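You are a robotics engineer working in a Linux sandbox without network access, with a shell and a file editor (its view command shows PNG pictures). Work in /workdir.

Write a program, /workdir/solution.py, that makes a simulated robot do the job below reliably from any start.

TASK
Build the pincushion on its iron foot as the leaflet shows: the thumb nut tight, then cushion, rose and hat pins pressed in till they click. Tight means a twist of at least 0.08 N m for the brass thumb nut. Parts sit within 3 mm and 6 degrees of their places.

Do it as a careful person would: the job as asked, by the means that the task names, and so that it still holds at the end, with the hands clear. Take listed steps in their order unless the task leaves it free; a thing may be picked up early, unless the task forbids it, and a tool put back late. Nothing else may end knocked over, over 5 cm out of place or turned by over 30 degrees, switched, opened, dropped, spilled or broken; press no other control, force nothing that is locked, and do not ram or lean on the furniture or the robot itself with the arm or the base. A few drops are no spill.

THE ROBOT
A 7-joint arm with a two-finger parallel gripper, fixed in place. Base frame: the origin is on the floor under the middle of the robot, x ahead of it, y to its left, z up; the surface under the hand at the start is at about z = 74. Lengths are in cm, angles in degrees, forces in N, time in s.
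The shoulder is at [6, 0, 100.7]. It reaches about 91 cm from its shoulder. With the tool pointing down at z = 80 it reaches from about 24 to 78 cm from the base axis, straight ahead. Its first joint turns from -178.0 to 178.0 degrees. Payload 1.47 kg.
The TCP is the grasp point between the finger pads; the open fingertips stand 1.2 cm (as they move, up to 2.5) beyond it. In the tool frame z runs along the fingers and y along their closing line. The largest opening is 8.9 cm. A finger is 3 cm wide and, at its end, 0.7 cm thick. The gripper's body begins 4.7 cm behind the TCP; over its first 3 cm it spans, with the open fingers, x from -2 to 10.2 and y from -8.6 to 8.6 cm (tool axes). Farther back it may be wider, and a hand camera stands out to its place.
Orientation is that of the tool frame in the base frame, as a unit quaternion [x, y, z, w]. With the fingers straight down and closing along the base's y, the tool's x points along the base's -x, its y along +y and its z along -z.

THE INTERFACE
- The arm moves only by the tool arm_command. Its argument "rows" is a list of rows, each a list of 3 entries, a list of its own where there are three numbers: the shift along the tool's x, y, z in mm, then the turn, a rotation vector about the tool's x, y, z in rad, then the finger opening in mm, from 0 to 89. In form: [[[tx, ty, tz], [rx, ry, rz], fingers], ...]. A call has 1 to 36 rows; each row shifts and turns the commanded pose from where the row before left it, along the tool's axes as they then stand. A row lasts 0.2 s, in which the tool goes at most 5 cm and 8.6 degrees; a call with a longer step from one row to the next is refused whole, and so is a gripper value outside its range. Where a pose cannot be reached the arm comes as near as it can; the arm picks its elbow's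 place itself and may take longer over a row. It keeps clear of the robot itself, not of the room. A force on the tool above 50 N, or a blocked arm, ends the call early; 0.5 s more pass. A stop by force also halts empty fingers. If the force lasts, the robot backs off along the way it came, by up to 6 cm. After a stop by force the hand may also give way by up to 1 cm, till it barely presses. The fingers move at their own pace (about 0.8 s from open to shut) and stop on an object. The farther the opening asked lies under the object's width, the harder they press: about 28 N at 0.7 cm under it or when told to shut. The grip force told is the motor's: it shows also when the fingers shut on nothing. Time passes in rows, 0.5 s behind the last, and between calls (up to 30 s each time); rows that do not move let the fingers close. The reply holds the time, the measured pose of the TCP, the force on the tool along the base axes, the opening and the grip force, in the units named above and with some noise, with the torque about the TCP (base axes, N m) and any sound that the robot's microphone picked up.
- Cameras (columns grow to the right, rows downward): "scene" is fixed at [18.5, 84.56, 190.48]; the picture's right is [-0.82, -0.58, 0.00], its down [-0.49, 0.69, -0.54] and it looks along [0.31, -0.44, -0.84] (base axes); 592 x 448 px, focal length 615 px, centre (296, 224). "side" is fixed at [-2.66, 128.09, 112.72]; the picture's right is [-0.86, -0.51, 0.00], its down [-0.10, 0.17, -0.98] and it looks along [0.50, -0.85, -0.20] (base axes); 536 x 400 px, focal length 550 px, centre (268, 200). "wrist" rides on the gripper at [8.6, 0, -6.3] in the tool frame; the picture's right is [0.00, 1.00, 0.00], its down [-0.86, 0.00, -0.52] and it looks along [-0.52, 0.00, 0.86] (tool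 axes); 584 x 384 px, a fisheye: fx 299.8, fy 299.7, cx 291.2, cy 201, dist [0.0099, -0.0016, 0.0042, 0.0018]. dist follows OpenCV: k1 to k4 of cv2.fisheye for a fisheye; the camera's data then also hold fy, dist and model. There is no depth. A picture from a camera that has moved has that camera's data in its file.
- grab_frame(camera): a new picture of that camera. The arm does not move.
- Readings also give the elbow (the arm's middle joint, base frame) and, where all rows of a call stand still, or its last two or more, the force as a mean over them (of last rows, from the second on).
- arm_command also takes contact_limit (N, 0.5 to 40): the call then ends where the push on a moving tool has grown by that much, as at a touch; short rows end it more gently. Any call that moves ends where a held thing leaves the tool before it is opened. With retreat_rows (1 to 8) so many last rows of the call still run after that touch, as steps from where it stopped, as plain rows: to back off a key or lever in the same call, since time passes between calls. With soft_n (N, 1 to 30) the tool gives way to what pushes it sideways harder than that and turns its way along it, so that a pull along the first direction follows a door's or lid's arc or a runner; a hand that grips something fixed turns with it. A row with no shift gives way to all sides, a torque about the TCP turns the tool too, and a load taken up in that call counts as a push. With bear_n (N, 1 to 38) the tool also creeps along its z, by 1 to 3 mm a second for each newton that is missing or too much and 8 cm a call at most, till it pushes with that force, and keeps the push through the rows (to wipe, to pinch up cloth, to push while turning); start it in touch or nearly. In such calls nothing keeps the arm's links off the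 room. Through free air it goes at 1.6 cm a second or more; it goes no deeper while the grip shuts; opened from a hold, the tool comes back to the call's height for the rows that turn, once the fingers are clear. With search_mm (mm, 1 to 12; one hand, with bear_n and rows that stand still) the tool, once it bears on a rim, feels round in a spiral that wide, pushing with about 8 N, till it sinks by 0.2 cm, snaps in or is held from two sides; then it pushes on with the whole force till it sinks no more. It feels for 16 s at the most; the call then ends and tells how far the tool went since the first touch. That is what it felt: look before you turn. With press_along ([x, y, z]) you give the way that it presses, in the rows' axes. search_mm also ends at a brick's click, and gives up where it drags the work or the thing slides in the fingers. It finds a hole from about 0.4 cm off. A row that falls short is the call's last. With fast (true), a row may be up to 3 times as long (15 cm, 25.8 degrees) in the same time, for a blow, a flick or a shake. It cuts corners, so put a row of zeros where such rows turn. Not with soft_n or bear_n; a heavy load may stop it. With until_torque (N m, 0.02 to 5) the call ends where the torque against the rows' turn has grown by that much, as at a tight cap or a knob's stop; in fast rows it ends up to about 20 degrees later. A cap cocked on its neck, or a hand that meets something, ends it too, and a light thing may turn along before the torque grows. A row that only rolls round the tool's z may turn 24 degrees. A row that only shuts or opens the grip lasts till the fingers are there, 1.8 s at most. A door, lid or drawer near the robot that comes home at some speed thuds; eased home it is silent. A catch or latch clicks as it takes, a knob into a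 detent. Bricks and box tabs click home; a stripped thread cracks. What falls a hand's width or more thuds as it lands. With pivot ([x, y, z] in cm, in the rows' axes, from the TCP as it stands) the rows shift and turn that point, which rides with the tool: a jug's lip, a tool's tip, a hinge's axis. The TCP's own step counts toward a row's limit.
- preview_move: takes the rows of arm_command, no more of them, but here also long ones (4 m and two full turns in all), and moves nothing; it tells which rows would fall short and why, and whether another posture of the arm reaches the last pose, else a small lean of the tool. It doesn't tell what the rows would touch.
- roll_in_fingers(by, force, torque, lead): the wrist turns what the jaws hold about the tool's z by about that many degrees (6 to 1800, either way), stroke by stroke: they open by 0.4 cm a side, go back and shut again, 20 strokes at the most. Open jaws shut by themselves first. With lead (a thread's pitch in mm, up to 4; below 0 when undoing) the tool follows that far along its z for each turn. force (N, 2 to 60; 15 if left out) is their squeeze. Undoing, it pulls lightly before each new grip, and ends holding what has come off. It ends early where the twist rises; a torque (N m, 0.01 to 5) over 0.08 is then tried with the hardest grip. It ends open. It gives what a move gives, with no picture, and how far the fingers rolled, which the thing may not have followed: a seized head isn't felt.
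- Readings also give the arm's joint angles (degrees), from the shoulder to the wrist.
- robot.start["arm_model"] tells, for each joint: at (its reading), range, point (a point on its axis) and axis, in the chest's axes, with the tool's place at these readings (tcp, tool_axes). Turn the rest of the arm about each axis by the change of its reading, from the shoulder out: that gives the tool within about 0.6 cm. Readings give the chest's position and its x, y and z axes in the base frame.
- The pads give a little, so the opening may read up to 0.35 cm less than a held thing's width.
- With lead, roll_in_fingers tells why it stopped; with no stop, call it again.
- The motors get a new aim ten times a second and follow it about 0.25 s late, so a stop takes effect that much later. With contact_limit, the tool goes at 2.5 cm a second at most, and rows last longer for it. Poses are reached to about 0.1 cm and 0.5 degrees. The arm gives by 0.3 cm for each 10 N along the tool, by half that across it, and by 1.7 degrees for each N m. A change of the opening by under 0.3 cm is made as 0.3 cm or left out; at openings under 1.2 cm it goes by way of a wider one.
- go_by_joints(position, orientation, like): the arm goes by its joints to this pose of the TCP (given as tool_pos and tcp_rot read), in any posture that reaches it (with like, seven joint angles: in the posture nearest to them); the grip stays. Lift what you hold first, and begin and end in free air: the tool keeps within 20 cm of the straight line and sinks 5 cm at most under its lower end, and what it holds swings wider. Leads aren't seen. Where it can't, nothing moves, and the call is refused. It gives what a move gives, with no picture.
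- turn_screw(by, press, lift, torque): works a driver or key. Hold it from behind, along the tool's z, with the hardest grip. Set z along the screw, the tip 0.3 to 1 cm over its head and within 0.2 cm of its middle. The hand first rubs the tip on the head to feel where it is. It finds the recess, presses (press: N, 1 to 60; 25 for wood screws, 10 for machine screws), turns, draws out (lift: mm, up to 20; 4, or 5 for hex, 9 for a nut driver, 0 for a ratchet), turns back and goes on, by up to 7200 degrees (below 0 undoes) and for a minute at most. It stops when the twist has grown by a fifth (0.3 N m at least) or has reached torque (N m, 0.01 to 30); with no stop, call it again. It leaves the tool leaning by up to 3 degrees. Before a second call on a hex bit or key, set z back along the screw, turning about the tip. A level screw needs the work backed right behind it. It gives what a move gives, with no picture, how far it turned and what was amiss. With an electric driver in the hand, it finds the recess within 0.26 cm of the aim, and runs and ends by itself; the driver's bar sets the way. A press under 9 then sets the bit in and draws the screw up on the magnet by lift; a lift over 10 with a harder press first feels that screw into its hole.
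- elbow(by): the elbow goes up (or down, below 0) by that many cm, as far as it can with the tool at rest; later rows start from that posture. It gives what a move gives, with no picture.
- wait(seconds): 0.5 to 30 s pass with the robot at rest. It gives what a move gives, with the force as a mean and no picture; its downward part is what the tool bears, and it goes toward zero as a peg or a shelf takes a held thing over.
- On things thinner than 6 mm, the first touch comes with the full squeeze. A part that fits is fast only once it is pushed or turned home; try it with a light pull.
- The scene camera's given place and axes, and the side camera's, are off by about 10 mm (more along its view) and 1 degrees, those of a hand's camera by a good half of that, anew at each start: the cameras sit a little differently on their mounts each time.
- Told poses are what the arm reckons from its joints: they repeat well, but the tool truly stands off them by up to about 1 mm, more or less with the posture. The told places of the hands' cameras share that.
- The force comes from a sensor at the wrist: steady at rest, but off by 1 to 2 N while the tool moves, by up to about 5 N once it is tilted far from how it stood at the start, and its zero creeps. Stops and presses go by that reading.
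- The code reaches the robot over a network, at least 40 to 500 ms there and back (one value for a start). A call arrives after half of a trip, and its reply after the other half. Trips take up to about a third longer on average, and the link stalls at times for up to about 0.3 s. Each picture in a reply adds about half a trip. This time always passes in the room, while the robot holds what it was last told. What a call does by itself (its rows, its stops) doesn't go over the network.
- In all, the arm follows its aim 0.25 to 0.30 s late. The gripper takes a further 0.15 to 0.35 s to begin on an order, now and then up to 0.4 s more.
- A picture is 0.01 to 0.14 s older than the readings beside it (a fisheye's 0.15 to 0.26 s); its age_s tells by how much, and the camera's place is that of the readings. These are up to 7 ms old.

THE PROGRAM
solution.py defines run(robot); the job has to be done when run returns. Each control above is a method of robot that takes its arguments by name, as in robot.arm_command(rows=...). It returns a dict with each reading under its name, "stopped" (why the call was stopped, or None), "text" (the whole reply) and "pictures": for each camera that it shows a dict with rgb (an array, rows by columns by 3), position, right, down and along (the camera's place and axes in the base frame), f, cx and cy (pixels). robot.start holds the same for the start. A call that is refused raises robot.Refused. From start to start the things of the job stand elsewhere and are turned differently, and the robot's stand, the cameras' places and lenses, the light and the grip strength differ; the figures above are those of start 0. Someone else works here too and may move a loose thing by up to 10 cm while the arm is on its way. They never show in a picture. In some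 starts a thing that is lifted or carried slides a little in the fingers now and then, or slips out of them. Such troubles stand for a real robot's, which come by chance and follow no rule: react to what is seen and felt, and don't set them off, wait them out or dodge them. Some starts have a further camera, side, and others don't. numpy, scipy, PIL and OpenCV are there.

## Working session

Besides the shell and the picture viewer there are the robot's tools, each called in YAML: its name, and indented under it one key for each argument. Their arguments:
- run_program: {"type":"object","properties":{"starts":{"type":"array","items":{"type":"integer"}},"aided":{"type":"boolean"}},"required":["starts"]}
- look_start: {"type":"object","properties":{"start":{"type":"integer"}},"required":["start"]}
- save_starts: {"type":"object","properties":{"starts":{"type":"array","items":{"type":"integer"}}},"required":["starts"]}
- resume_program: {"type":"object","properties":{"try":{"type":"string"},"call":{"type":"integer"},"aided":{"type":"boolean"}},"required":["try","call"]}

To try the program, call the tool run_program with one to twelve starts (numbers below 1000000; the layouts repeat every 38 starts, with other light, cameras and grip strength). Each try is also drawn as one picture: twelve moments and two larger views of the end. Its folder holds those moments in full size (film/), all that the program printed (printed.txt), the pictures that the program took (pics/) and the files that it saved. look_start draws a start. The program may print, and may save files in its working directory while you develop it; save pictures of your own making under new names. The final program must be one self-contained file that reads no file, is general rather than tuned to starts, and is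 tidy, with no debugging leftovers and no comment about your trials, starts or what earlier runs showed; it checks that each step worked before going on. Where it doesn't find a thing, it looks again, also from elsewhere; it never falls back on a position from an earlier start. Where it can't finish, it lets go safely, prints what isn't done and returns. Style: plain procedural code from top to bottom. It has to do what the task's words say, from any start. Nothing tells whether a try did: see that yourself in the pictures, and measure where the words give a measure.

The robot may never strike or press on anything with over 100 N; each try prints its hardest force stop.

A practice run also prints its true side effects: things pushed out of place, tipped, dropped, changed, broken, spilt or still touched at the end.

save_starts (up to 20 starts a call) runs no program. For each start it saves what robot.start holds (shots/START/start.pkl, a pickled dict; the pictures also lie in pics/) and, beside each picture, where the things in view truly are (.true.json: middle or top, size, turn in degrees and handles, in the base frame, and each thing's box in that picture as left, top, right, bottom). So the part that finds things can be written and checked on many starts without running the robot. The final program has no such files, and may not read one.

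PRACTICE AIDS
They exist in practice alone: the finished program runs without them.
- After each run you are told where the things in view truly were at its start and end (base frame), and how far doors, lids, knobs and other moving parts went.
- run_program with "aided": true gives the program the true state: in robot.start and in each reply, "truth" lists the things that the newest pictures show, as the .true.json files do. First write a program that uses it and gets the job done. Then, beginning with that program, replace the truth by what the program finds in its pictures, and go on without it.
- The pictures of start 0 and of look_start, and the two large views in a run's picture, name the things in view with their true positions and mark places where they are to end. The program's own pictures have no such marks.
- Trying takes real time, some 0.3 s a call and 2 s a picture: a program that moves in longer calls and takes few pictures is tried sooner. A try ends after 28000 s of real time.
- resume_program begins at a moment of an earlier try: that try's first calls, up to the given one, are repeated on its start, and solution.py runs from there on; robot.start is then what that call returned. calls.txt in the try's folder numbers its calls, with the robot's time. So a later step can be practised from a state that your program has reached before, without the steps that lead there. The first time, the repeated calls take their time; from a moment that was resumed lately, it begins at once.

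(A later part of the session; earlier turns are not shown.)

```bash
cd /workdir && cat src/g_job.py; cat dev/tail.py dev/dbg.py dev/edit.py build.py
```

```text
# ---------------------------------------------------------------- handling the parts

def hold(name, grip):
    """Note the part in the hand: its middle and axis in the tool frame."""
    radius, half = size_of(name)
    rim = radius * turn(grip[1], np.arange(0, 360, 30.0)) @ across(grip[1])
    points = np.vstack([grip[0] + end * grip[1] + np.vstack([rim, 0 * EZ]) for end in (-half, 0, half)])
    S.update(held=name, grip=grip, load=np.c_[points, np.zeros(len(points))])
    S['poses'].pop(name, None)


def holds(name):
    return abs(S['width'] - width_of(name)) < 0.45


def close_on(robot, name):
    """Shut the fingers; True if they stop at the part's width."""
    set_fingers(robot, width_of(name) - (0.9 if name == 'rose' else 1.35))
    send(robot, rest_rows(2))
    return holds(name)


def let_go(robot):
    """Open the fingers a little and draw the hand back."""
    R = S['R']
    if S['held'] and holds(S['held']):
        S['poses'][S['held']] = S['p'] + R @ S['grip'][0], R @ S['grip'][1]
    S.update(held=None, load=np.zeros((0, 4)))
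    set_fingers(robot, max(S['opening'], S['width'] + 0.9))
    move(robot, S['p'] - 1.0 * R[:, 2] + 0.3 * EZ, R, step=0.5)
    move(robot, S['p'] + 5 * unit(EZ - R[:, 2]), R, step=1.5)


def pick_up(robot, name, grip, p, R, opening):
    """Take a loose part by the planned grasp and lift it; True if it is in the hand."""
    set_fingers(robot, opening)
    if not travel(robot, p - 4 * R[:, 2], R):
        return False
    known = np.concatenate(S['poses'][name])
    pose, support = fit(name, [look(robot)], known, np.diag([0.15, 0.15, 0, 0, 0, 0]))
    shift = (pose - known)[:3]
    if not is_there(name, 1.2 * support) or np.linalg.norm(shift) > 0.6:
        return False
    p = p + 0.5 * shift
    if move(robot, p - 0.8 * R[:, 2], R, step=0.5, contact_limit=3):
        move(robot, p, R, step=0.2, rest=2, contact_limit=3)
    if np.linalg.norm(S['p'] - p) < 0.25 and close_on(robot, name):
        hold(name, grip)
        if move(robot, p + 1.5 * EZ, R, step=0.4):
            move(robot, p + 4 * EZ, R, step=1.2)
        if holds(name):
            return True
    S['opening'] = opening
    let_go(robot)
    return False


def see_grip(robot, name):
    """Measure how the part sits in the fingers; gives by how much it has shifted or tipped there, in cm at its rim."""
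    view = look(robot)
    p, R = view['p'], view['R']
    known = np.r_[p + R @ S['grip'][0], R @ S['grip'][1]]

    def prior(poses):
        slide = np.clip(known[2] - poses[:, 2], 0, 2)
        shift = np.linalg.norm(poses[:, :3] + slide[:, None] * EZ - known[:3], axis=1)
        return -0.05 * slide - 0.12 * (shift + angle(poses[:, 3:], known[3:]) / 30)

    tint = 0.6 if name == 'rose' else 0.2
    spread = np.pad(R.T * [[0.25], [0.05], [0.25]], (0, 3))
    spread[3, 3:] = 0.12 * np.cross(R[:, 1], known[3:])
    fits = [fit(name, [view], known - [0, 0, slide, 0, 0, 0], spread, False, prior, tint) for slide in (0, 0.7, 1.4)]
    pose, support = max(fits, key=lambda found: found[1] + prior(found[0][None])[0])
    if angle(pose[3:], known[3:]) < (15 if name == 'rose' else 3):
        spread[3] = 0
        pose, support = fit(name, [view], np.r_[pose[:3], known[3:]], 0.4 * spread, False, prior, tint)
    if not is_there(name, 2.2 * support):
        return 0.0
    hold(name, ((pose[:3] - p) @ R * [1, 0, 1], unit(pose[3:] @ R * [1, 0, 1])))
    return np.linalg.norm(pose[:3] - known[:3]) + angle(pose[3:], known[3:]) / 30


def line_up(robot, name, lean=None):
    """Bring the held part over its place, or with a lean over a free spot, and check the grip there.

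    Gives the tool pose at which to let it go; None if there is none or the part is lost.
    """
    rim, release, _ = SEATS[kind_of(name)]
    for looks in range(5):
        pose = mounting_pose(name, S['grip']) if lean is None else put_down_pose(name, S['grip'], lean)
        if not pose or not holds(name):
            break
        over = pose[0] + (rim - release + 1.8 if lean is None else 3) * EZ
        if looks and np.linalg.norm(S['p'] - over) < 1 and angle(S['R'].T, pose[1].T).max() < 5:
            return pose
        if travel(robot, over, pose[1]):
            see_grip(robot, name)
    return None


def put_down(robot, name, lean):
    """Set the held part down on a free spot, at this lean if that can be done."""
    for lean in (lean,) + LEANS:
        pose = holds(name) and line_up(robot, name, lean)
        if pose:
            if move(robot, pose[0] + 0.7 * EZ, pose[1], step=0.4, contact_limit=3):
                move(robot, pose[0] - 0.5 * EZ, pose[1], step=0.08, contact_limit=1.5)
            break
    else:
        if holds(name):
            move(robot, S['p'] * [1, 1, 0] + TABLE * EZ, step=0.3, contact_limit=3)
    let_go(robot)


# ---------------------------------------------------------------- putting a part on the stack

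def spiral(pitch, reach):
    """Level offsets that cover a disc evenly, the nearest first."""
    i, j = grid(np.arange(-8, 9), np.arange(-8, 9))
    offsets = pitch * np.stack([i + j / 2, j * 0.75 ** 0.5, 0 * i], 1)
    size = np.linalg.norm(offsets, axis=1)
    order = np.argsort(size + 1e-3 * np.arctan2(offsets[:, 1], offsets[:, 0]))
    return offsets[order[size[order] <= reach]]


def poke(robot, rim, R, depth):
    """Go down gently from over this tool position; gives how far under it the tool gets."""
    over = max(S['p'][2] + 0.2, rim[2] + 0.4) * EZ
    send(robot, rows_through([(p * [1, 1, 0] + over, R) for p in (S['p'], rim)], 0.4) + rest_rows(1))
    move(robot, rim - depth * EZ, R, step=0.1, contact_limit=2)
    return rim[2] - S['p'][2]


def feed_in(robot, name, rim, R):
    """Feel with light touches for the spot where the held part sinks past its rim; True once it has.

    rim is the tool's position at which the part should touch the rim; a first touch beside the hole tells its true height.
    A spot that has been tried is ruled out, and one where a bore's edge sinks a little over the rod's tip draws the search.
    """
    def near(spot, size):
        return np.exp(-(((spots - spot)[:, :2] / size) ** 2).sum(1))

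    depth = 0.8 if name in STEPS[:4] + ('cushion',) else 0.48
    beside = np.cross(S['eyelets'], EZ) if kind_of(name) == 'hat pin' else R[:, 1]
    lower = poke(robot, rim + S['aim'] + 0.52 * beside, R, 0.9)
    offsets = np.stack(grid(np.arange(-28, 29) / 40, np.arange(-28, 29) / 40, [0]), -1)
    spots, worth = rim + S['aim'] + offsets - lower * EZ, -15 * (offsets ** 2).sum(1)
    for _ in range(30):
        if S['clicks'] or lower > 0.75 or not holds(name):
            break
        spot = spots[worth.argmax()]
        if 0.3 < poke(robot, spot, R, depth) < depth - 0.17:
            move(robot, S['p'] * [1, 1, 0] + (spot[2] - depth) * EZ, R, step=0.1, contact_limit=3, soft_n=1.5)
        sunk = spot[2] - S['p'][2]
        if sunk > depth - 0.17 and holds(name):
            if name != 'rose':
                S['aim'] = 0.3 * S['aim'] + 0.7 * (S['p'] - rim) * [1, 1, 0]
            return True
        worth -= 1.5 * near(S['p'], 0.08) + 0.3 * near(spot, 0.08)
        if name in STEPS[:5]:
            worth += 14 * (np.clip(sunk, 0, 0.25) - 0.07) * near(S['p'], 0.22)
    return S['clicks'] > 0


def slide_down(robot, name, height, R):
    """Guide the held part down till the tool is at this height, working it free where it catches."""
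    line = S['p'] * [1, 1, 0]
    for offset in spiral(0.07, 0.2):
        goals = [(line + offset + max(min(S['p'][2], z), height - 0.3) * EZ, R) for z in (np.inf, height + 0.6)]
        if send(robot, rows_through(goals, 0.3), contact_limit=4, soft_n=1.5):
            move(robot, S['p'] * [1, 1, 0] + (height - 0.3) * EZ, S['R'], step=0.1, contact_limit=3)
        if not holds(name) or S['p'][2] < height + 0.25:
            return
        move(robot, S['p'] + 0.25 * EZ, R, step=0.25)


def press(robot, name):
    """Push straight down, harder step by step, till the part clicks; then ease off."""
    down = (-EZ @ S['R']).tolist()
    for force in (16, 22, 26, 30, 35) if name == 'cushion' else (6, 9, 12, 16, 20, 25):
        if not S['clicks']:
            send(robot, rest_rows(8), bear_n=force, press_along=down, soft_n=1.2)
    send(robot, rest_rows(8), bear_n=1, press_along=down, soft_n=1.2)


def mount(robot, name):
    """Bring the held part to its place and let it go there, or else set it down again; False if it was set down."""
    rim, release, _ = SEATS[kind_of(name)]
    for _ in range(3):
        pose = line_up(robot, name)
        if not pose:
            break
        p, R = pose
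        S['clicks'] = 0
        if feed_in(robot, name, p + (rim - release) * EZ, R) and (S['clicks'] or see_grip(robot, name) < 0.7):
            if kind_of(name) == 'hat pin':
                press(robot, name)
            elif name not in ('thumb nut', 'rose'):
                slide_down(robot, name, p[2], R)
            if S['clicks'] or kind_of(name) != 'hat pin':
                let_go(robot)
                return True
        move(robot, S['p'] * [1, 1, 0] + (p[2] + rim - release + 1.8) * EZ, R, step=0.4)
    lost = not holds(name)
    put_down(robot, name, 0)
    return lost


# ---------------------------------------------------------------- making a part fast

def see_on_stack(robot, name):
    """Look for the part in or over its place; gives its middle (None if it isn't there) and the pictures."""
    seat, highest = seat_of(name), seat_of(name, 0)
    set_fingers(robot, WIDE)
    S['poses'][name] = seat, EZ
    views = look_round(robot, seat, [14, 17, 20], [35, 50, 65], 3)
    for height in np.arange(0, highest[2] - seat[2], 0.7):
        pose, support = fit(name, views, np.r_[seat + height * EZ, EZ], np.diag([0.2, 0.2, 0.25, 0, 0, 0]))
        if is_there(name, 1.2 * support) and np.linalg.norm((pose[:3] - seat)[:2]) < 0.6 and pose[2] > seat[2] - 0.35:
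            S['poses'][name] = pose[:3], EZ
            return pose[:3], views
    del S['poses'][name]
    return None, views


def reach_down(robot, name, tips, width):
    """Go straight down over the stack till the fingertips are at this point or touch; gives the pose aimed at."""
    p, R = poses_for(tips, (fingertip(width) * EZ, -EZ))
    handy = np.abs(inverse(p, R)[0][:, 6]) < 70
    pose = best_pose(p[handy], R[handy], width, [name])
    set_fingers(robot, width and width + 1.1)
    if not pose or not travel(robot, pose[0] + 3.5 * EZ, pose[1]):
        return None
    if move(robot, pose[0] + 0.9 * EZ, pose[1], step=0.3, contact_limit=3):
        move(robot, *pose, step=0.1, rest=2, contact_limit=2)
    return pose


def take_from_above(robot, name, middle):
    """Take hold of a part on the stack with the tool on its axis; True if it is in the hand."""
    bite = {'cushion': 1.35, 'pearl collar': 0.9, 'tart tin': 0.7}.get(name, 1.0)
    pose = reach_down(robot, name, middle + (size_of(name)[1] - bite) * EZ, width_of(name))
    if pose and abs(S['p'][2] - pose[0][2]) < 0.25 and close_on(robot, name):
        hold(name, ((middle - S['p']) @ S['R'] * EZ, -EZ))
    return S['held'] == name


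def press_from_above(robot, name, middle):
    """Press a part home with the shut fingertips."""
    pose = reach_down(robot, name, middle + (size_of(name)[1] - 0.4) * EZ, 0)
    if pose and S['p'][2] < pose[0][2] + 0.9:
        press(robot, name)
    move(robot, S['p'] + 3 * EZ, step=1)


def screw_down(robot, height):
    """Start the held nut on its thread, run it down and tighten it; True if the twist rose with the tool at this height."""
    send(robot, [[[0, 0, 0], [0, 0, 0.15], 10 * S['opening']]] * 10, bear_n=4)
    for _ in range(6):
        room = S['p'][2] - height + 0.15
        if room < 0.03 or not close_on(robot, 'thumb nut'):
            break
        reply = note(robot.roll_in_fingers(by=min(360 * room / PITCH, 1800), force=20, torque=TWIST, lead=10 * PITCH))
        S['opening'] = S['width']
        if 'twist' in str(reply['stopped']):
            return abs(S['p'][2] - height) < 0.3
    return False


def see_skew(name, middle, views):
    """By how much the cushion is turned, going by its holes or the pins in them; None if the views don't tell."""
    other, guess = 'cushion', middle if name == 'cushion' else seat_of('cushion')
    if name == 'hat pin 2':
        other, guess = 'hat pin 1', middle + 2 * (S['rod'] - middle) * [1, 1, 0]
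    pose, support = fit(other, views, np.r_[guess, EZ], np.diag([0.15, 0.15, 0.15, 0, 0, 0]))
    line = unit((pose[:3] - middle) * [1, 1, 0]) if kind_of(name) == 'hat pin' else find_eyelets(views, pose[:3], EZ)
    if line is None or not is_there(other, 1.5 * support):
        return None
    S['eyelets'] = line * np.sign(line @ S['board axes'][:, 1])
    return np.degrees(np.arcsin(S['eyelets'] @ S['board axes'][:, 0]))


def secure(robot, name):
    """Look at a part on the stack and do what it still needs, till it is seen to sit right; True once it does."""
    seat, tight, clicking = seat_of(name), False, name in STEPS[5:]
    for _ in range(8):
        middle, views = see_on_stack(robot, name)
        if middle is None:
            return False
        if name in STEPS[:6]:
            S['rod'] = S['rod'] + (middle - S['rod']) * [1, 1, 0] * (1 if name == 'cushion' else 0.4)
        high, skew = middle[2] - seat[2], see_skew(name, middle, views) if clicking else 0.0
        if skew is None:
            continue
        if clicking and not S['clicks'] and (abs(skew) < SKEW or name != 'cushion'):
            press_from_above(robot, name, middle)
        elif high > 0.27 and name in STEPS[6:]:
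            S['clicks'] = 0
        elif high < 0.27 and abs(skew) < SKEW and (tight or name != 'thumb nut'):
            return True
        else:
            part = 'cushion' if clicking else name
            if take_from_above(robot, part, seat_of(part) + high * (part == name) * EZ):
                if part == 'thumb nut':
                    tight = screw_down(robot, S['p'][2] - high)
                elif high > 0.27:
                    slide_down(robot, part, S['p'][2] - high, S['R'])
                else:
                    move(robot, S['p'], turn(EZ, skew) @ S['R'], rest=3)
            let_go(robot)
    return False


# ---------------------------------------------------------------- the job

def do_step(robot, name):
    """Find a part, take it, mount it and make it fast, again where something goes amiss; True once it sits right."""
    for _ in range(12):
        if not find(robot, name):
            return secure(robot, name)
        S['clicks'] = 0
        plan = plan_grasp(name)
        if not plan or not pick_up(robot, name, *plan[:4]):
            continue
        if plan[4] is not None:
            put_down(robot, name, plan[4])
        elif mount(robot, name) and secure(robot, name):
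            return True
    return False


def withdraw(robot):
    """Set down what is still in the hand and take the hand well clear of the work."""
    if S['held']:
        put_down(robot, S['held'], 0)
    set_fingers(robot, WIDE)
    if not travel(robot, *waiting_pose()):
        move(robot, S['p'] + 8 * EZ, step=1.5)


def run(robot):
    views = begin(robot)
    try:
        if learn_work_place(robot, views):
            for name in STEPS:
                if not do_step(robot, name):
                    break
                S['done'].append(name)
    except (robot.Refused, ValueError, IndexError, KeyError) as error:
        print('Stopped early:', error)
    with suppress(robot.Refused):
        withdraw(robot)
    left = [name for name in STEPS if name not in S['done']]
    print('Not done: ' + ', '.join(left) if left else 'The pincushion is built.')
TN={'lace bobbin':'lace bobbin','pearl collar':'pearl collar','green bobbin':'green ribbon bobbin','tart tin':'tart tin','thumb nut':'brass thumb nut','cushion':'velvet cushion','rose':'ivory paper rose','hat pin':'pearl hat pin'}
def tru(name,near):
    c=[t for t in S.get('truth') or [] if t['name']==TN[kind_of(name)]]
    if not c: return ''
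    t=min(c,key=lambda t:np.linalg.norm(np.array(t['centre'])-near))
    return f"err {near-np.array(t['centre'])} true {t['centre']} tilt {t.get('tilt')} yaw {t.get('yaw')}"
def fmt(x):
    if isinstance(x,dict): return 'view'
    if isinstance(x,(tuple,list)): return '('+', '.join(fmt(y) for y in x)+')' if len(x)<8 else f'[{len(x)}]'
    if isinstance(x,np.ndarray) and x.shape==(3,3): return f'R(z{x[:,2]},x{x[:,0]})'
    if isinstance(x,float): return f'{x:.2f}'
    return str(x)
DEPTH=[0]
def wrap(fn,extra=None,quiet=False):
    f=globals()[fn]
    def g(*a,**k):
        args=[x for x in a if not hasattr(x,'arm_command')]
        old=S.get('tag'); S['tag']=fn+(':'+args[0] if args and isinstance(args[0],str) else '')
        if not quiet: dbg('  '*DEPTH[0]+f"> {fn} t{S.get('time',0):.0f} call {CALLS[0]}",args[0] if args and isinstance(args[0],str) else '')
        DEPTH[0]+=1; t0=time.process_time()
        try: r=f(*a,**k)
        finally: DEPTH[0]-=1; S['tag']=old
        dbg('  '*DEPTH[0]+f"< {fn} t{S.get('time',0):.0f} cpu{time.process_time()-t0:.1f}",fmt(r),extra(r,*args) if extra else '')
        return r
    globals()[fn]=g
def state(*a):
    r=S['reply']; return f"p {S['p']} F {r['contact_force']} T {r['wrist_torque']} w {S['width']} clicks {S['clicks']}"
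def x_find(r,name): return f"{fmt(S['poses'][name])} {tru(name,S['poses'][name][0])}" if name in S['poses'] else ''
def x_grip(r,name):
    v=LOG[-1]; return f"grip {fmt(S['grip'])} w {S['width']} tilt {angle(v['R']@S['grip'][1],EZ):.1f} {tru(name,v['p']+v['R']@S['grip'][0])}"
_fit=fit
def fit(name,views,pose,*a,**k):
    r=_fit(name,views,pose,*a,**k)
    if S.get('tag','').split(':')[0] in ('see_grip','pick_up','see_on_stack'):
        dbg('  '*DEPTH[0]+'fit',[v.get('n') for v in views],'shift',r[0][:3]-pose[:3],f'turn {angle(r[0][3:],pose[3:]):.1f} support {r[1]:.2f} / {SUPPORT[kind_of(name)][1]}','before:',tru(name,pose[:3])[:24])
        FITS.append(dict(tag=S['tag'],name=name,views=[v.get('n') for v in views],start=pose,got=r,poses=dict(S['poses']),grip=S.get('grip')))
    return r
FITS=[]; CALLS=[0]
for fn in ('regroup','learn_work_place','survey','do_step','pick_up','line_up','put_down','mount','secure','withdraw'): wrap(fn,(lambda r,*a: '') )
for fn in ('slide_down','press','screw_down','press_from_above','take_from_above'): wrap(fn,state)
for fn in ('poke','close_on','reach_down','let_go'): wrap(fn,state,True)
wrap('find',x_find); wrap('see_grip',x_grip,True); wrap('plan_grasp',None,True); wrap('measure',None,True) if 0 else None
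wrap('take_stock',lambda r,*a:' '.join(f"{k}{v[0]}" for k,v in S['poses'].items() if k not in S['done']),True)
wrap('see_on_stack',lambda r,name:(f"seat{r[0]-seat_of(name)} "+tru(name,r[0])) if r[0] is not None else tru(name,seat_of(name)))
wrap('see_skew',None,True); wrap('feed_in',lambda r,name,rim,R:f"offset {S['p']-rim} aim {S['aim']} j7 {S['q'][6]}")
class Spy:
    def __init__(s,r): s.r=r; s.start=r.start; s.Refused=r.Refused
    def __getattr__(s,n):
        f=getattr(s.r,n)
        def g(**k):
            r=f(**k); CALLS[0]+=1
            if n=='elbow': dbg('  '*DEPTH[0]+'elbow',k,f"dt {r['time_s']-S['time']:.1f}",S['q'].round(),'->',np.round(r['joint angles']),np.array(r['tool_pos'])-S['p'])
            if n=='roll_in_fingers' or r.get('heard') or (r.get('stopped') and not S.get('tag','').startswith('poke')):
                dbg('  '*DEPTH[0]+'!',n,{a:b for a,b in k.items() if a!='rows'},r.get('tool_pos'),'F',r.get('contact_force'),'T',r.get('wrist_torque'),str(r.get('stopped'))[:70],r.get('heard') or '', r['text'][-260:].replace('\n',' | ') if n=='roll_in_fingers' else '')
            return r
        return g
_run=run
def run(robot):
    try: _run(Spy(robot))
    finally:
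        S['fits']=FITS; dump()
    print(f"t {S['time']:.0f}")
import pickle, time
np.set_printoptions(precision=2,suppress=True,linewidth=200)
LOGF=open('dbg.txt','w')
def dbg(*a):
    LOGF.write(' '.join(str(x) for x in a)+'\n'); LOGF.flush()
LOG=[]
_look=look
def look(robot):
    class P:
        def grab_frame(self,**k):
            self.r=robot.grab_frame(**k); return self.r
    pr=P(); v=_look(pr)
    if pr.r.get('truth') is not None:
        S['truth']=pr.r['truth']
    LOG.append(dict({k:x for k,x in v.items() if k not in('rgb','log')},tag=S.get('tag'),truth=pr.r.get('truth'),at=(S['p'],S['R'],S['q']),time=S.get('time'),held=S.get('held'),n=len(LOG)))
    v['n']=len(LOG)-1
    return v
_note=note
def note(r):
    S['time']=r['time_s']; S['reply']=r
    return _note(r)
def dump():
    pickle.dump(dict(views=LOG,S={k:v for k,v in S.items() if k not in('reply','views','drawings')}),open('log.pkl','wb'))
_travel=travel
def travel(robot,p,R):
    t=S['time']; ok=_travel(robot,p,R)
    q=inverse(p,R)[0][0]
    if not ok or np.abs(S['q']-q).max()>25: dbg('    '*2+'travel',ok,f"t{S['time']:.0f} dt{S['time']-t:.1f}",p,'q',np.round(q).astype(int),'dq',np.round(S['q']-q).astype(int),'e',S['p']-p,S['reply']['stopped'] or '')
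    return ok
import re
def sub(f,a,b):
    f='/workdir/'+f; s=open(f).read(); assert a in s,(f,a); open(f,'w').write(s.replace(a,b))
def swap(f,name,new):
    f='/workdir/'+f; s=open(f).read(); i=s.index('def '+name+'('); m=re.search(r'\n\n\n(def |# ---|[A-Z]+ = )',s[i:]); j=i+m.start() if m else len(s)
    open(f,'w').write(s[:i]+new.strip('\n')+(s[j:] if m else '\n'))
import sys,glob
src=''.join(open(f).read() for f in sorted(glob.glob('/workdir/src/*.py')))
import re; src=re.sub(r'\n+(# -{20})',r'\n\n\n\1',src)
for t in sys.argv[1:]: src+='\n\n'+open(t).read()
open('/workdir/solution.py','w').write(src.rstrip()+'\n')
compile(src,'solution.py','exec')
print(len(src.split('\n')),'lines')
```

```bash
cd /workdir && sed -n 108,155p src/c_room.py; cat dev/brief.py dev/probe.py dev/lib.py dev/evalloc.py; ls runs | tail -50 | tr '\n' ' '; ls runs/022_*110*
```

```text
    p, R = waiting_pose()
    over = S['p'] + max(TABLE + 27 - S['p'][2], 0) * EZ
    if all(move(robot, goal, step=0.5, contact_limit=5) for goal in (over, p)) and S['p'][2] > TABLE + 26:
        settle_arm(robot, p, R)


def travel(robot, p, R):
    """Take the hand to a pose, keeping the elbow up; True on arrival."""
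    goal, reached = inverse(p, R)
    for attempt in range(3 * reached[0]):
        twisted = np.abs(inverse(S['p'], S['R'])[0][0] - S['q'])[[0, 2, 4]].max() > 85
        if twisted or attempt == 2:
            regroup(robot)
        poses = route(p, R)
        if poses and not send(robot, rows_through(poses, 3.2) + rest_rows(3)):
            return False
        if np.linalg.norm(S['p'] - p) < 0.6 and angle(S['R'].T, R.T).max() < 3:
            elbows = forward(np.vstack([goal, S['q']]))[2][:, 3, 2]
            if elbows[0] - elbows[1] > 1.2:
                with suppress(robot.Refused):
                    note(robot.elbow(by=float(elbows[0] - elbows[1])))
            return True
    return False


def viewpoints(target, distances, elevations, count):
    """Reachable tool poses that look at the target from well spread directions."""
    bearing, elevation, distance = grid(np.arange(0, 360, 15) + S['dice'].uniform(0, 15), elevations, distances)
    R = turn(EZ, bearing) @ turn(EY, elevation - 59.0) @ DOWN
    look = R @ S['lens axes'][:, 2]
    p = target - distance[:, None] * look - R @ S['lens place']
    ground, things = clearance(p, R, hand_balls(WIDE))
    good = (ground > 4.8) & (things > 2.0)
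    good &= to_things(target - look[:, None] * np.linspace(4.5, 13, 18)[:, None], ['rod']).min(1) > 0.6
    if not good.any():
        return []
    p, R, look, distance = p[good], R[good], look[good], distance[good]
    q, good = inverse(p, R)
    chosen, last = [], S['q']
    while len(chosen) < count and good.any():
        spread = np.min([np.minimum(angle(look, look[k]), 55) for k in chosen], 0) if chosen else 0
        worth = spread - 0.04 * np.abs(q - last).sum(1) - 1.5 * distance - 35 * strain(q)
        chosen.append(np.argmax(np.where(good, worth, -np.inf)))
        good &= angle(look, look[chosen[-1]]) > 12
        last = q[chosen[-1]]
    chosen.sort(key=lambda k: q[k, 6] * -np.sign(S['q'][6]))
    return [(p[k], R[k]) for k in chosen]

import sys,re,glob
for d in sorted(x for a in sys.argv[1:] for x in glob.glob(a)):
    out=[]; cur=''; pokes=0
    for l in open(d+'/dbg.txt'):
        s=l.strip(); w=s.split()
        if s.startswith('> do_step'): out.append(cur); cur=f"  {' '.join(w[5:])[:9]}@{w[4]}:"
        elif s.startswith('< survey') and cur: cur+=' SURVEY'
        elif s.startswith('< find '):
            m=re.search(r'err (\[.*?\]).*tilt (\d+)',s)
            if w[4]!='True': cur+=' NOTFOUND'
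            elif m:
                e=max(abs(float(x)) for x in m[1][1:-1].split())
                cur+=(f' err{e:.1f}' if e>.25 else '')+(f' t{m[2]}' if int(m[2])>3 else '')
        elif s.startswith('< plan_grasp'):
            if w[4]=='None': cur+=' NOPLAN'
            elif not s.endswith('None)'): cur+=' LEAN'+w[-1][:-1]
        elif s.startswith('< pick_up'): cur+=' pick' if w[4]=='True' else ' NOPICK'
        elif s.startswith('< poke'): pokes+=1
        elif s.startswith('< see_grip'): cur+=' g'+(w[4] if float(w[4])>.35 or float(w[4])==0 else '')
        elif s.startswith('< feed_in'): cur+=f" {'in' if w[4]=='True' else 'NOTIN'}{pokes}"; pokes=0
        elif s.startswith('< put_down'): cur+=' PUT'
        elif s.startswith('< line_up') and w[4]=='None': cur+=' NOLINE'
        elif s.startswith('< see_on_stack'): cur+=' seen' if not w[4].startswith('(None') else ' UNSEEN'
        elif s.startswith('< take_from_above'): cur+=' take' if w[4]=='True' else ' NOTAKE'
        elif s.startswith('< screw_down'): cur+=' tight' if w[4]=='True' else ' NOTTIGHT'
        elif s.startswith('< press '): cur+=' click' if w[-1]!='0' else ' NOCLICK'
        elif s.startswith('< regroup'): cur+=' REGROUP'
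        elif s.startswith('travel False'): cur+=' NOWAY'
        elif s.startswith('!'):
            if 'left the tool' in s: cur+=' SLIP'
            elif 'contact_limit' not in s and 'bear_n' not in s and 'roll_in' not in s: cur+=' !'+s[-60:]
            elif re.search('thud|crack',s): cur+=' THUD'
        elif s.startswith('< do_step') and w[4]!='True': cur+=' FAILED'
    out.append(cur)
    usual=re.compile(r' (pick g( g)? in[2-5] g( click)? seen|pick g( g)? in[2-5] g seen( take (tight )?seen)?( click seen)?)$')
    print(d,open(d+'/printed.txt').read().replace('\n',' '))
    for o in out:
        if o and not usual.fullmatch(o.split(':',1)[1]): print(o[:420])

_see_skew=see_skew
def see_skew(name,middle,views):
    r=_see_skew(name,middle,views)
    if name=='hat pin 2' and r is not None and not S.get('forced') and S['clicks']:
        S['forced']=True; dbg('      forced wrong skew'); return r+7
    return r
_screw_down=screw_down
def screw_down(robot,height):
    ok=_screw_down(robot,height)
    if ok and close_on(robot,'thumb nut'):
        send(robot,rest_rows(3)); R0=S['R']; t0=S['torque'].copy()
        for i in range(6):
            send(robot,[[[0,0,0],[0,0,0.006],10*S['opening']]]+rest_rows(3))
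            a=np.degrees(Rotation.from_matrix(R0.T@S['R']).as_rotvec()[2]); tz=(S['torque']-t0)[2]
            dbg(f"      twist check turned {a:.2f} torque {tz:.3f} grip {S['reply']['finger_force']}")
            if abs(tz)>0.11: break
    return ok
import sys,glob,pickle,json
import numpy as np
from PIL import Image
np.set_printoptions(precision=2,suppress=True,linewidth=170)
for _f in sorted(glob.glob('/workdir/src/*.py')): exec(compile(open(_f).read(),_f,'exec'))
_D={}
FULL={'lace':'lace bobbin','collar':'pearl collar','green':'green bobbin','tin':'tart tin','nut':'thumb nut','cushion':'cushion','rose':'rose','pin a':'hat pin','pin b':'hat pin'}
NAMES={'lace bobbin':'lace','pearl collar':'collar','green ribbon bobbin':'green','tart tin':'tin','brass thumb nut':'nut','velvet cushion':'cushion','ivory paper rose':'rose','pearl hat pin':'pin'}
def load(d,keep_poses=False):
    L=pickle.load(open(d+'/log.pkl','rb')); S.clear(); S.update(L['S']); S['drawings']=_D; S['dice']=np.random.default_rng(0)
    files=sorted(glob.glob(d+'/pics/*_wrist.png'),key=lambda f:int(f.split('/')[-1].split('_')[0]))[1:]
    files=files[len(files)-len(L['views']):]
    V=[]
    for v,f in zip(L['views'],files):
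        v=dict(v,rgb=np.array(Image.open(f).convert('RGB')),file=f)
        v.setdefault('holding',None)
        V.append(view_of(v))
    if not keep_poses: S['poses']={}
    return V
def truths(V):
    T={}
    for v in V:
        for t in v['truth'] or []:
            n=NAMES.get(t['name'],t['name'])
            if n=='pin': n+=' a' if t['centre'][1]>S['board'][1]-22 else ' b'
            T[n]=t
    return T
def crop_frame(v,c,up=EZ):
    place,_=lens_of(v); d=unit(c-place); r=unit(np.cross(d,up)); u=np.cross(r,d)
    return place,d,r,u,np.linalg.norm(c-place)
def crop(v,c,half,n=240,up=EZ,gain=True):
    place,d,r,u,D=crop_frame(v,c,up)
    g=(np.arange(n)+.5-n/2)/n*2*half
    X=c+g[None,:,None]*r-g[:,None,None]*u
    im=cv2.remap(v['rgb'],np.float32(project(v,X)),None,cv2.INTER_CUBIC)
    if gain: im=np.clip(im*(235/np.percentile(im,99.5)),0,255).astype(np.uint8)
    return np.ascontiguousarray(im)
def to_crop(v,c,half,X,n=240,up=EZ):
    place,d,r,u,D=crop_frame(v,c,up); Y=X-place; s=D/(Y@d)
    return np.stack([(Y@r)*s,-(Y@u)*s],-1)/(2*half)*n+n/2-.5
def sheet(ims,cols,out='/tmp/a.png'):
    ims=list(ims)+[np.zeros_like(ims[0])]*(-len(ims)%cols)
    Image.fromarray(np.vstack([np.hstack(ims[i:i+cols]) for i in range(0,len(ims),cols)])).save(out)
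def vtruth(v,name):
    return truths([v]).get(name)

def overlay(v,kind,pose,half=None,n=240,c=None):
    c=pose[:3] if c is None else c; half=half or np.linalg.norm(size_of(kind))+.4
    im=crop(v,c,half,n); place=lens_of(v)[0]; eye=place-pose[:3]; axis=unit(pose[3:]); side=unit(np.cross(axis,eye))
    sh=drawings(kind,min((12, 19, 32), key=lambda d: abs(d - np.linalg.norm(eye))))
    P=sh[0][int(round((180-angle(eye,axis))/5))][:SHEET]@np.stack([np.cross(side,axis),side,axis])+pose[:3]
    for u in to_crop(v,c,half,P,n): cv2.circle(im,tuple(np.int32(np.round(u*4))),3,(0,255,255),-1,cv2.LINE_AA,2)
    return im
exec(open('/workdir/dev/lib.py').read())
import time
from multiprocessing import Pool
cv2.setNumThreads(1)
SH={v:k for k,v in FULL.items()}
def job(d):
    V=load(d); W=[v for v in V if v['tag']=='survey']; T=truths(W); out=[d]; t0=time.time()
    for n in ['cushion','lace bobbin','tart tin','green bobbin','thumb nut','hat pin 1','hat pin 2','pearl collar','rose']:
        F=search(n,W)
        if not F: out.append(n+' NONE'); continue
        S['poses'][n]=(F[0][0][:3],F[0][0][3:])
        t=min([T[k] for k in T if k in FULL and FULL[k]==kind_of(n)] or [dict(centre=[0,0,0],tilt=0)],key=lambda t:np.linalg.norm(t['centre']-F[0][0][:3]))
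        e=np.linalg.norm(t['centre']-F[0][0][:3]); k=[f for f in F[1:] if np.linalg.norm(f[0][:3]-F[0][0][:3])>2]
        out.append('%s%s %.1f %d/%d r%.2f/%.2f'%('**' if e>.5 else '',n[:5],e,angle(F[0][0][3:],EZ),t['tilt'],rating(F[0]),rating(k[0]) if k else 0))
    return ' | '.join(out)+' %.0fs'%(time.time()-t0)
if __name__=='__main__':
    with Pool(2) as P:
        for r in P.map(job,sorted(glob.glob(sys.argv[1]))): print(r[5:])
018_start2 018_start21 018_start27 018_start34 018_start36 018_start4 018_start5 018_start7 018_start9 019_start1 019_start10 019_start11 019_start15 019_start20 019_start22 019_start27 019_start28 019_start3 019_start31 019_start34 019_start6 020_start12 020_start13 020_start6 020_start8 021_start14 021_start17 021_start19 021_start23 021_start24 021_start26 021_start29 021_start30 021_start32 021_start33 021_start37 021_start73 022_start100 022_start101 022_start102 022_start103 022_start104 022_start105 022_start106 022_start107 022_start108 022_start109 022_start110 022_start111 023_start110 calls.txt
film
film.png
pics
printed.txt
solution.py
```

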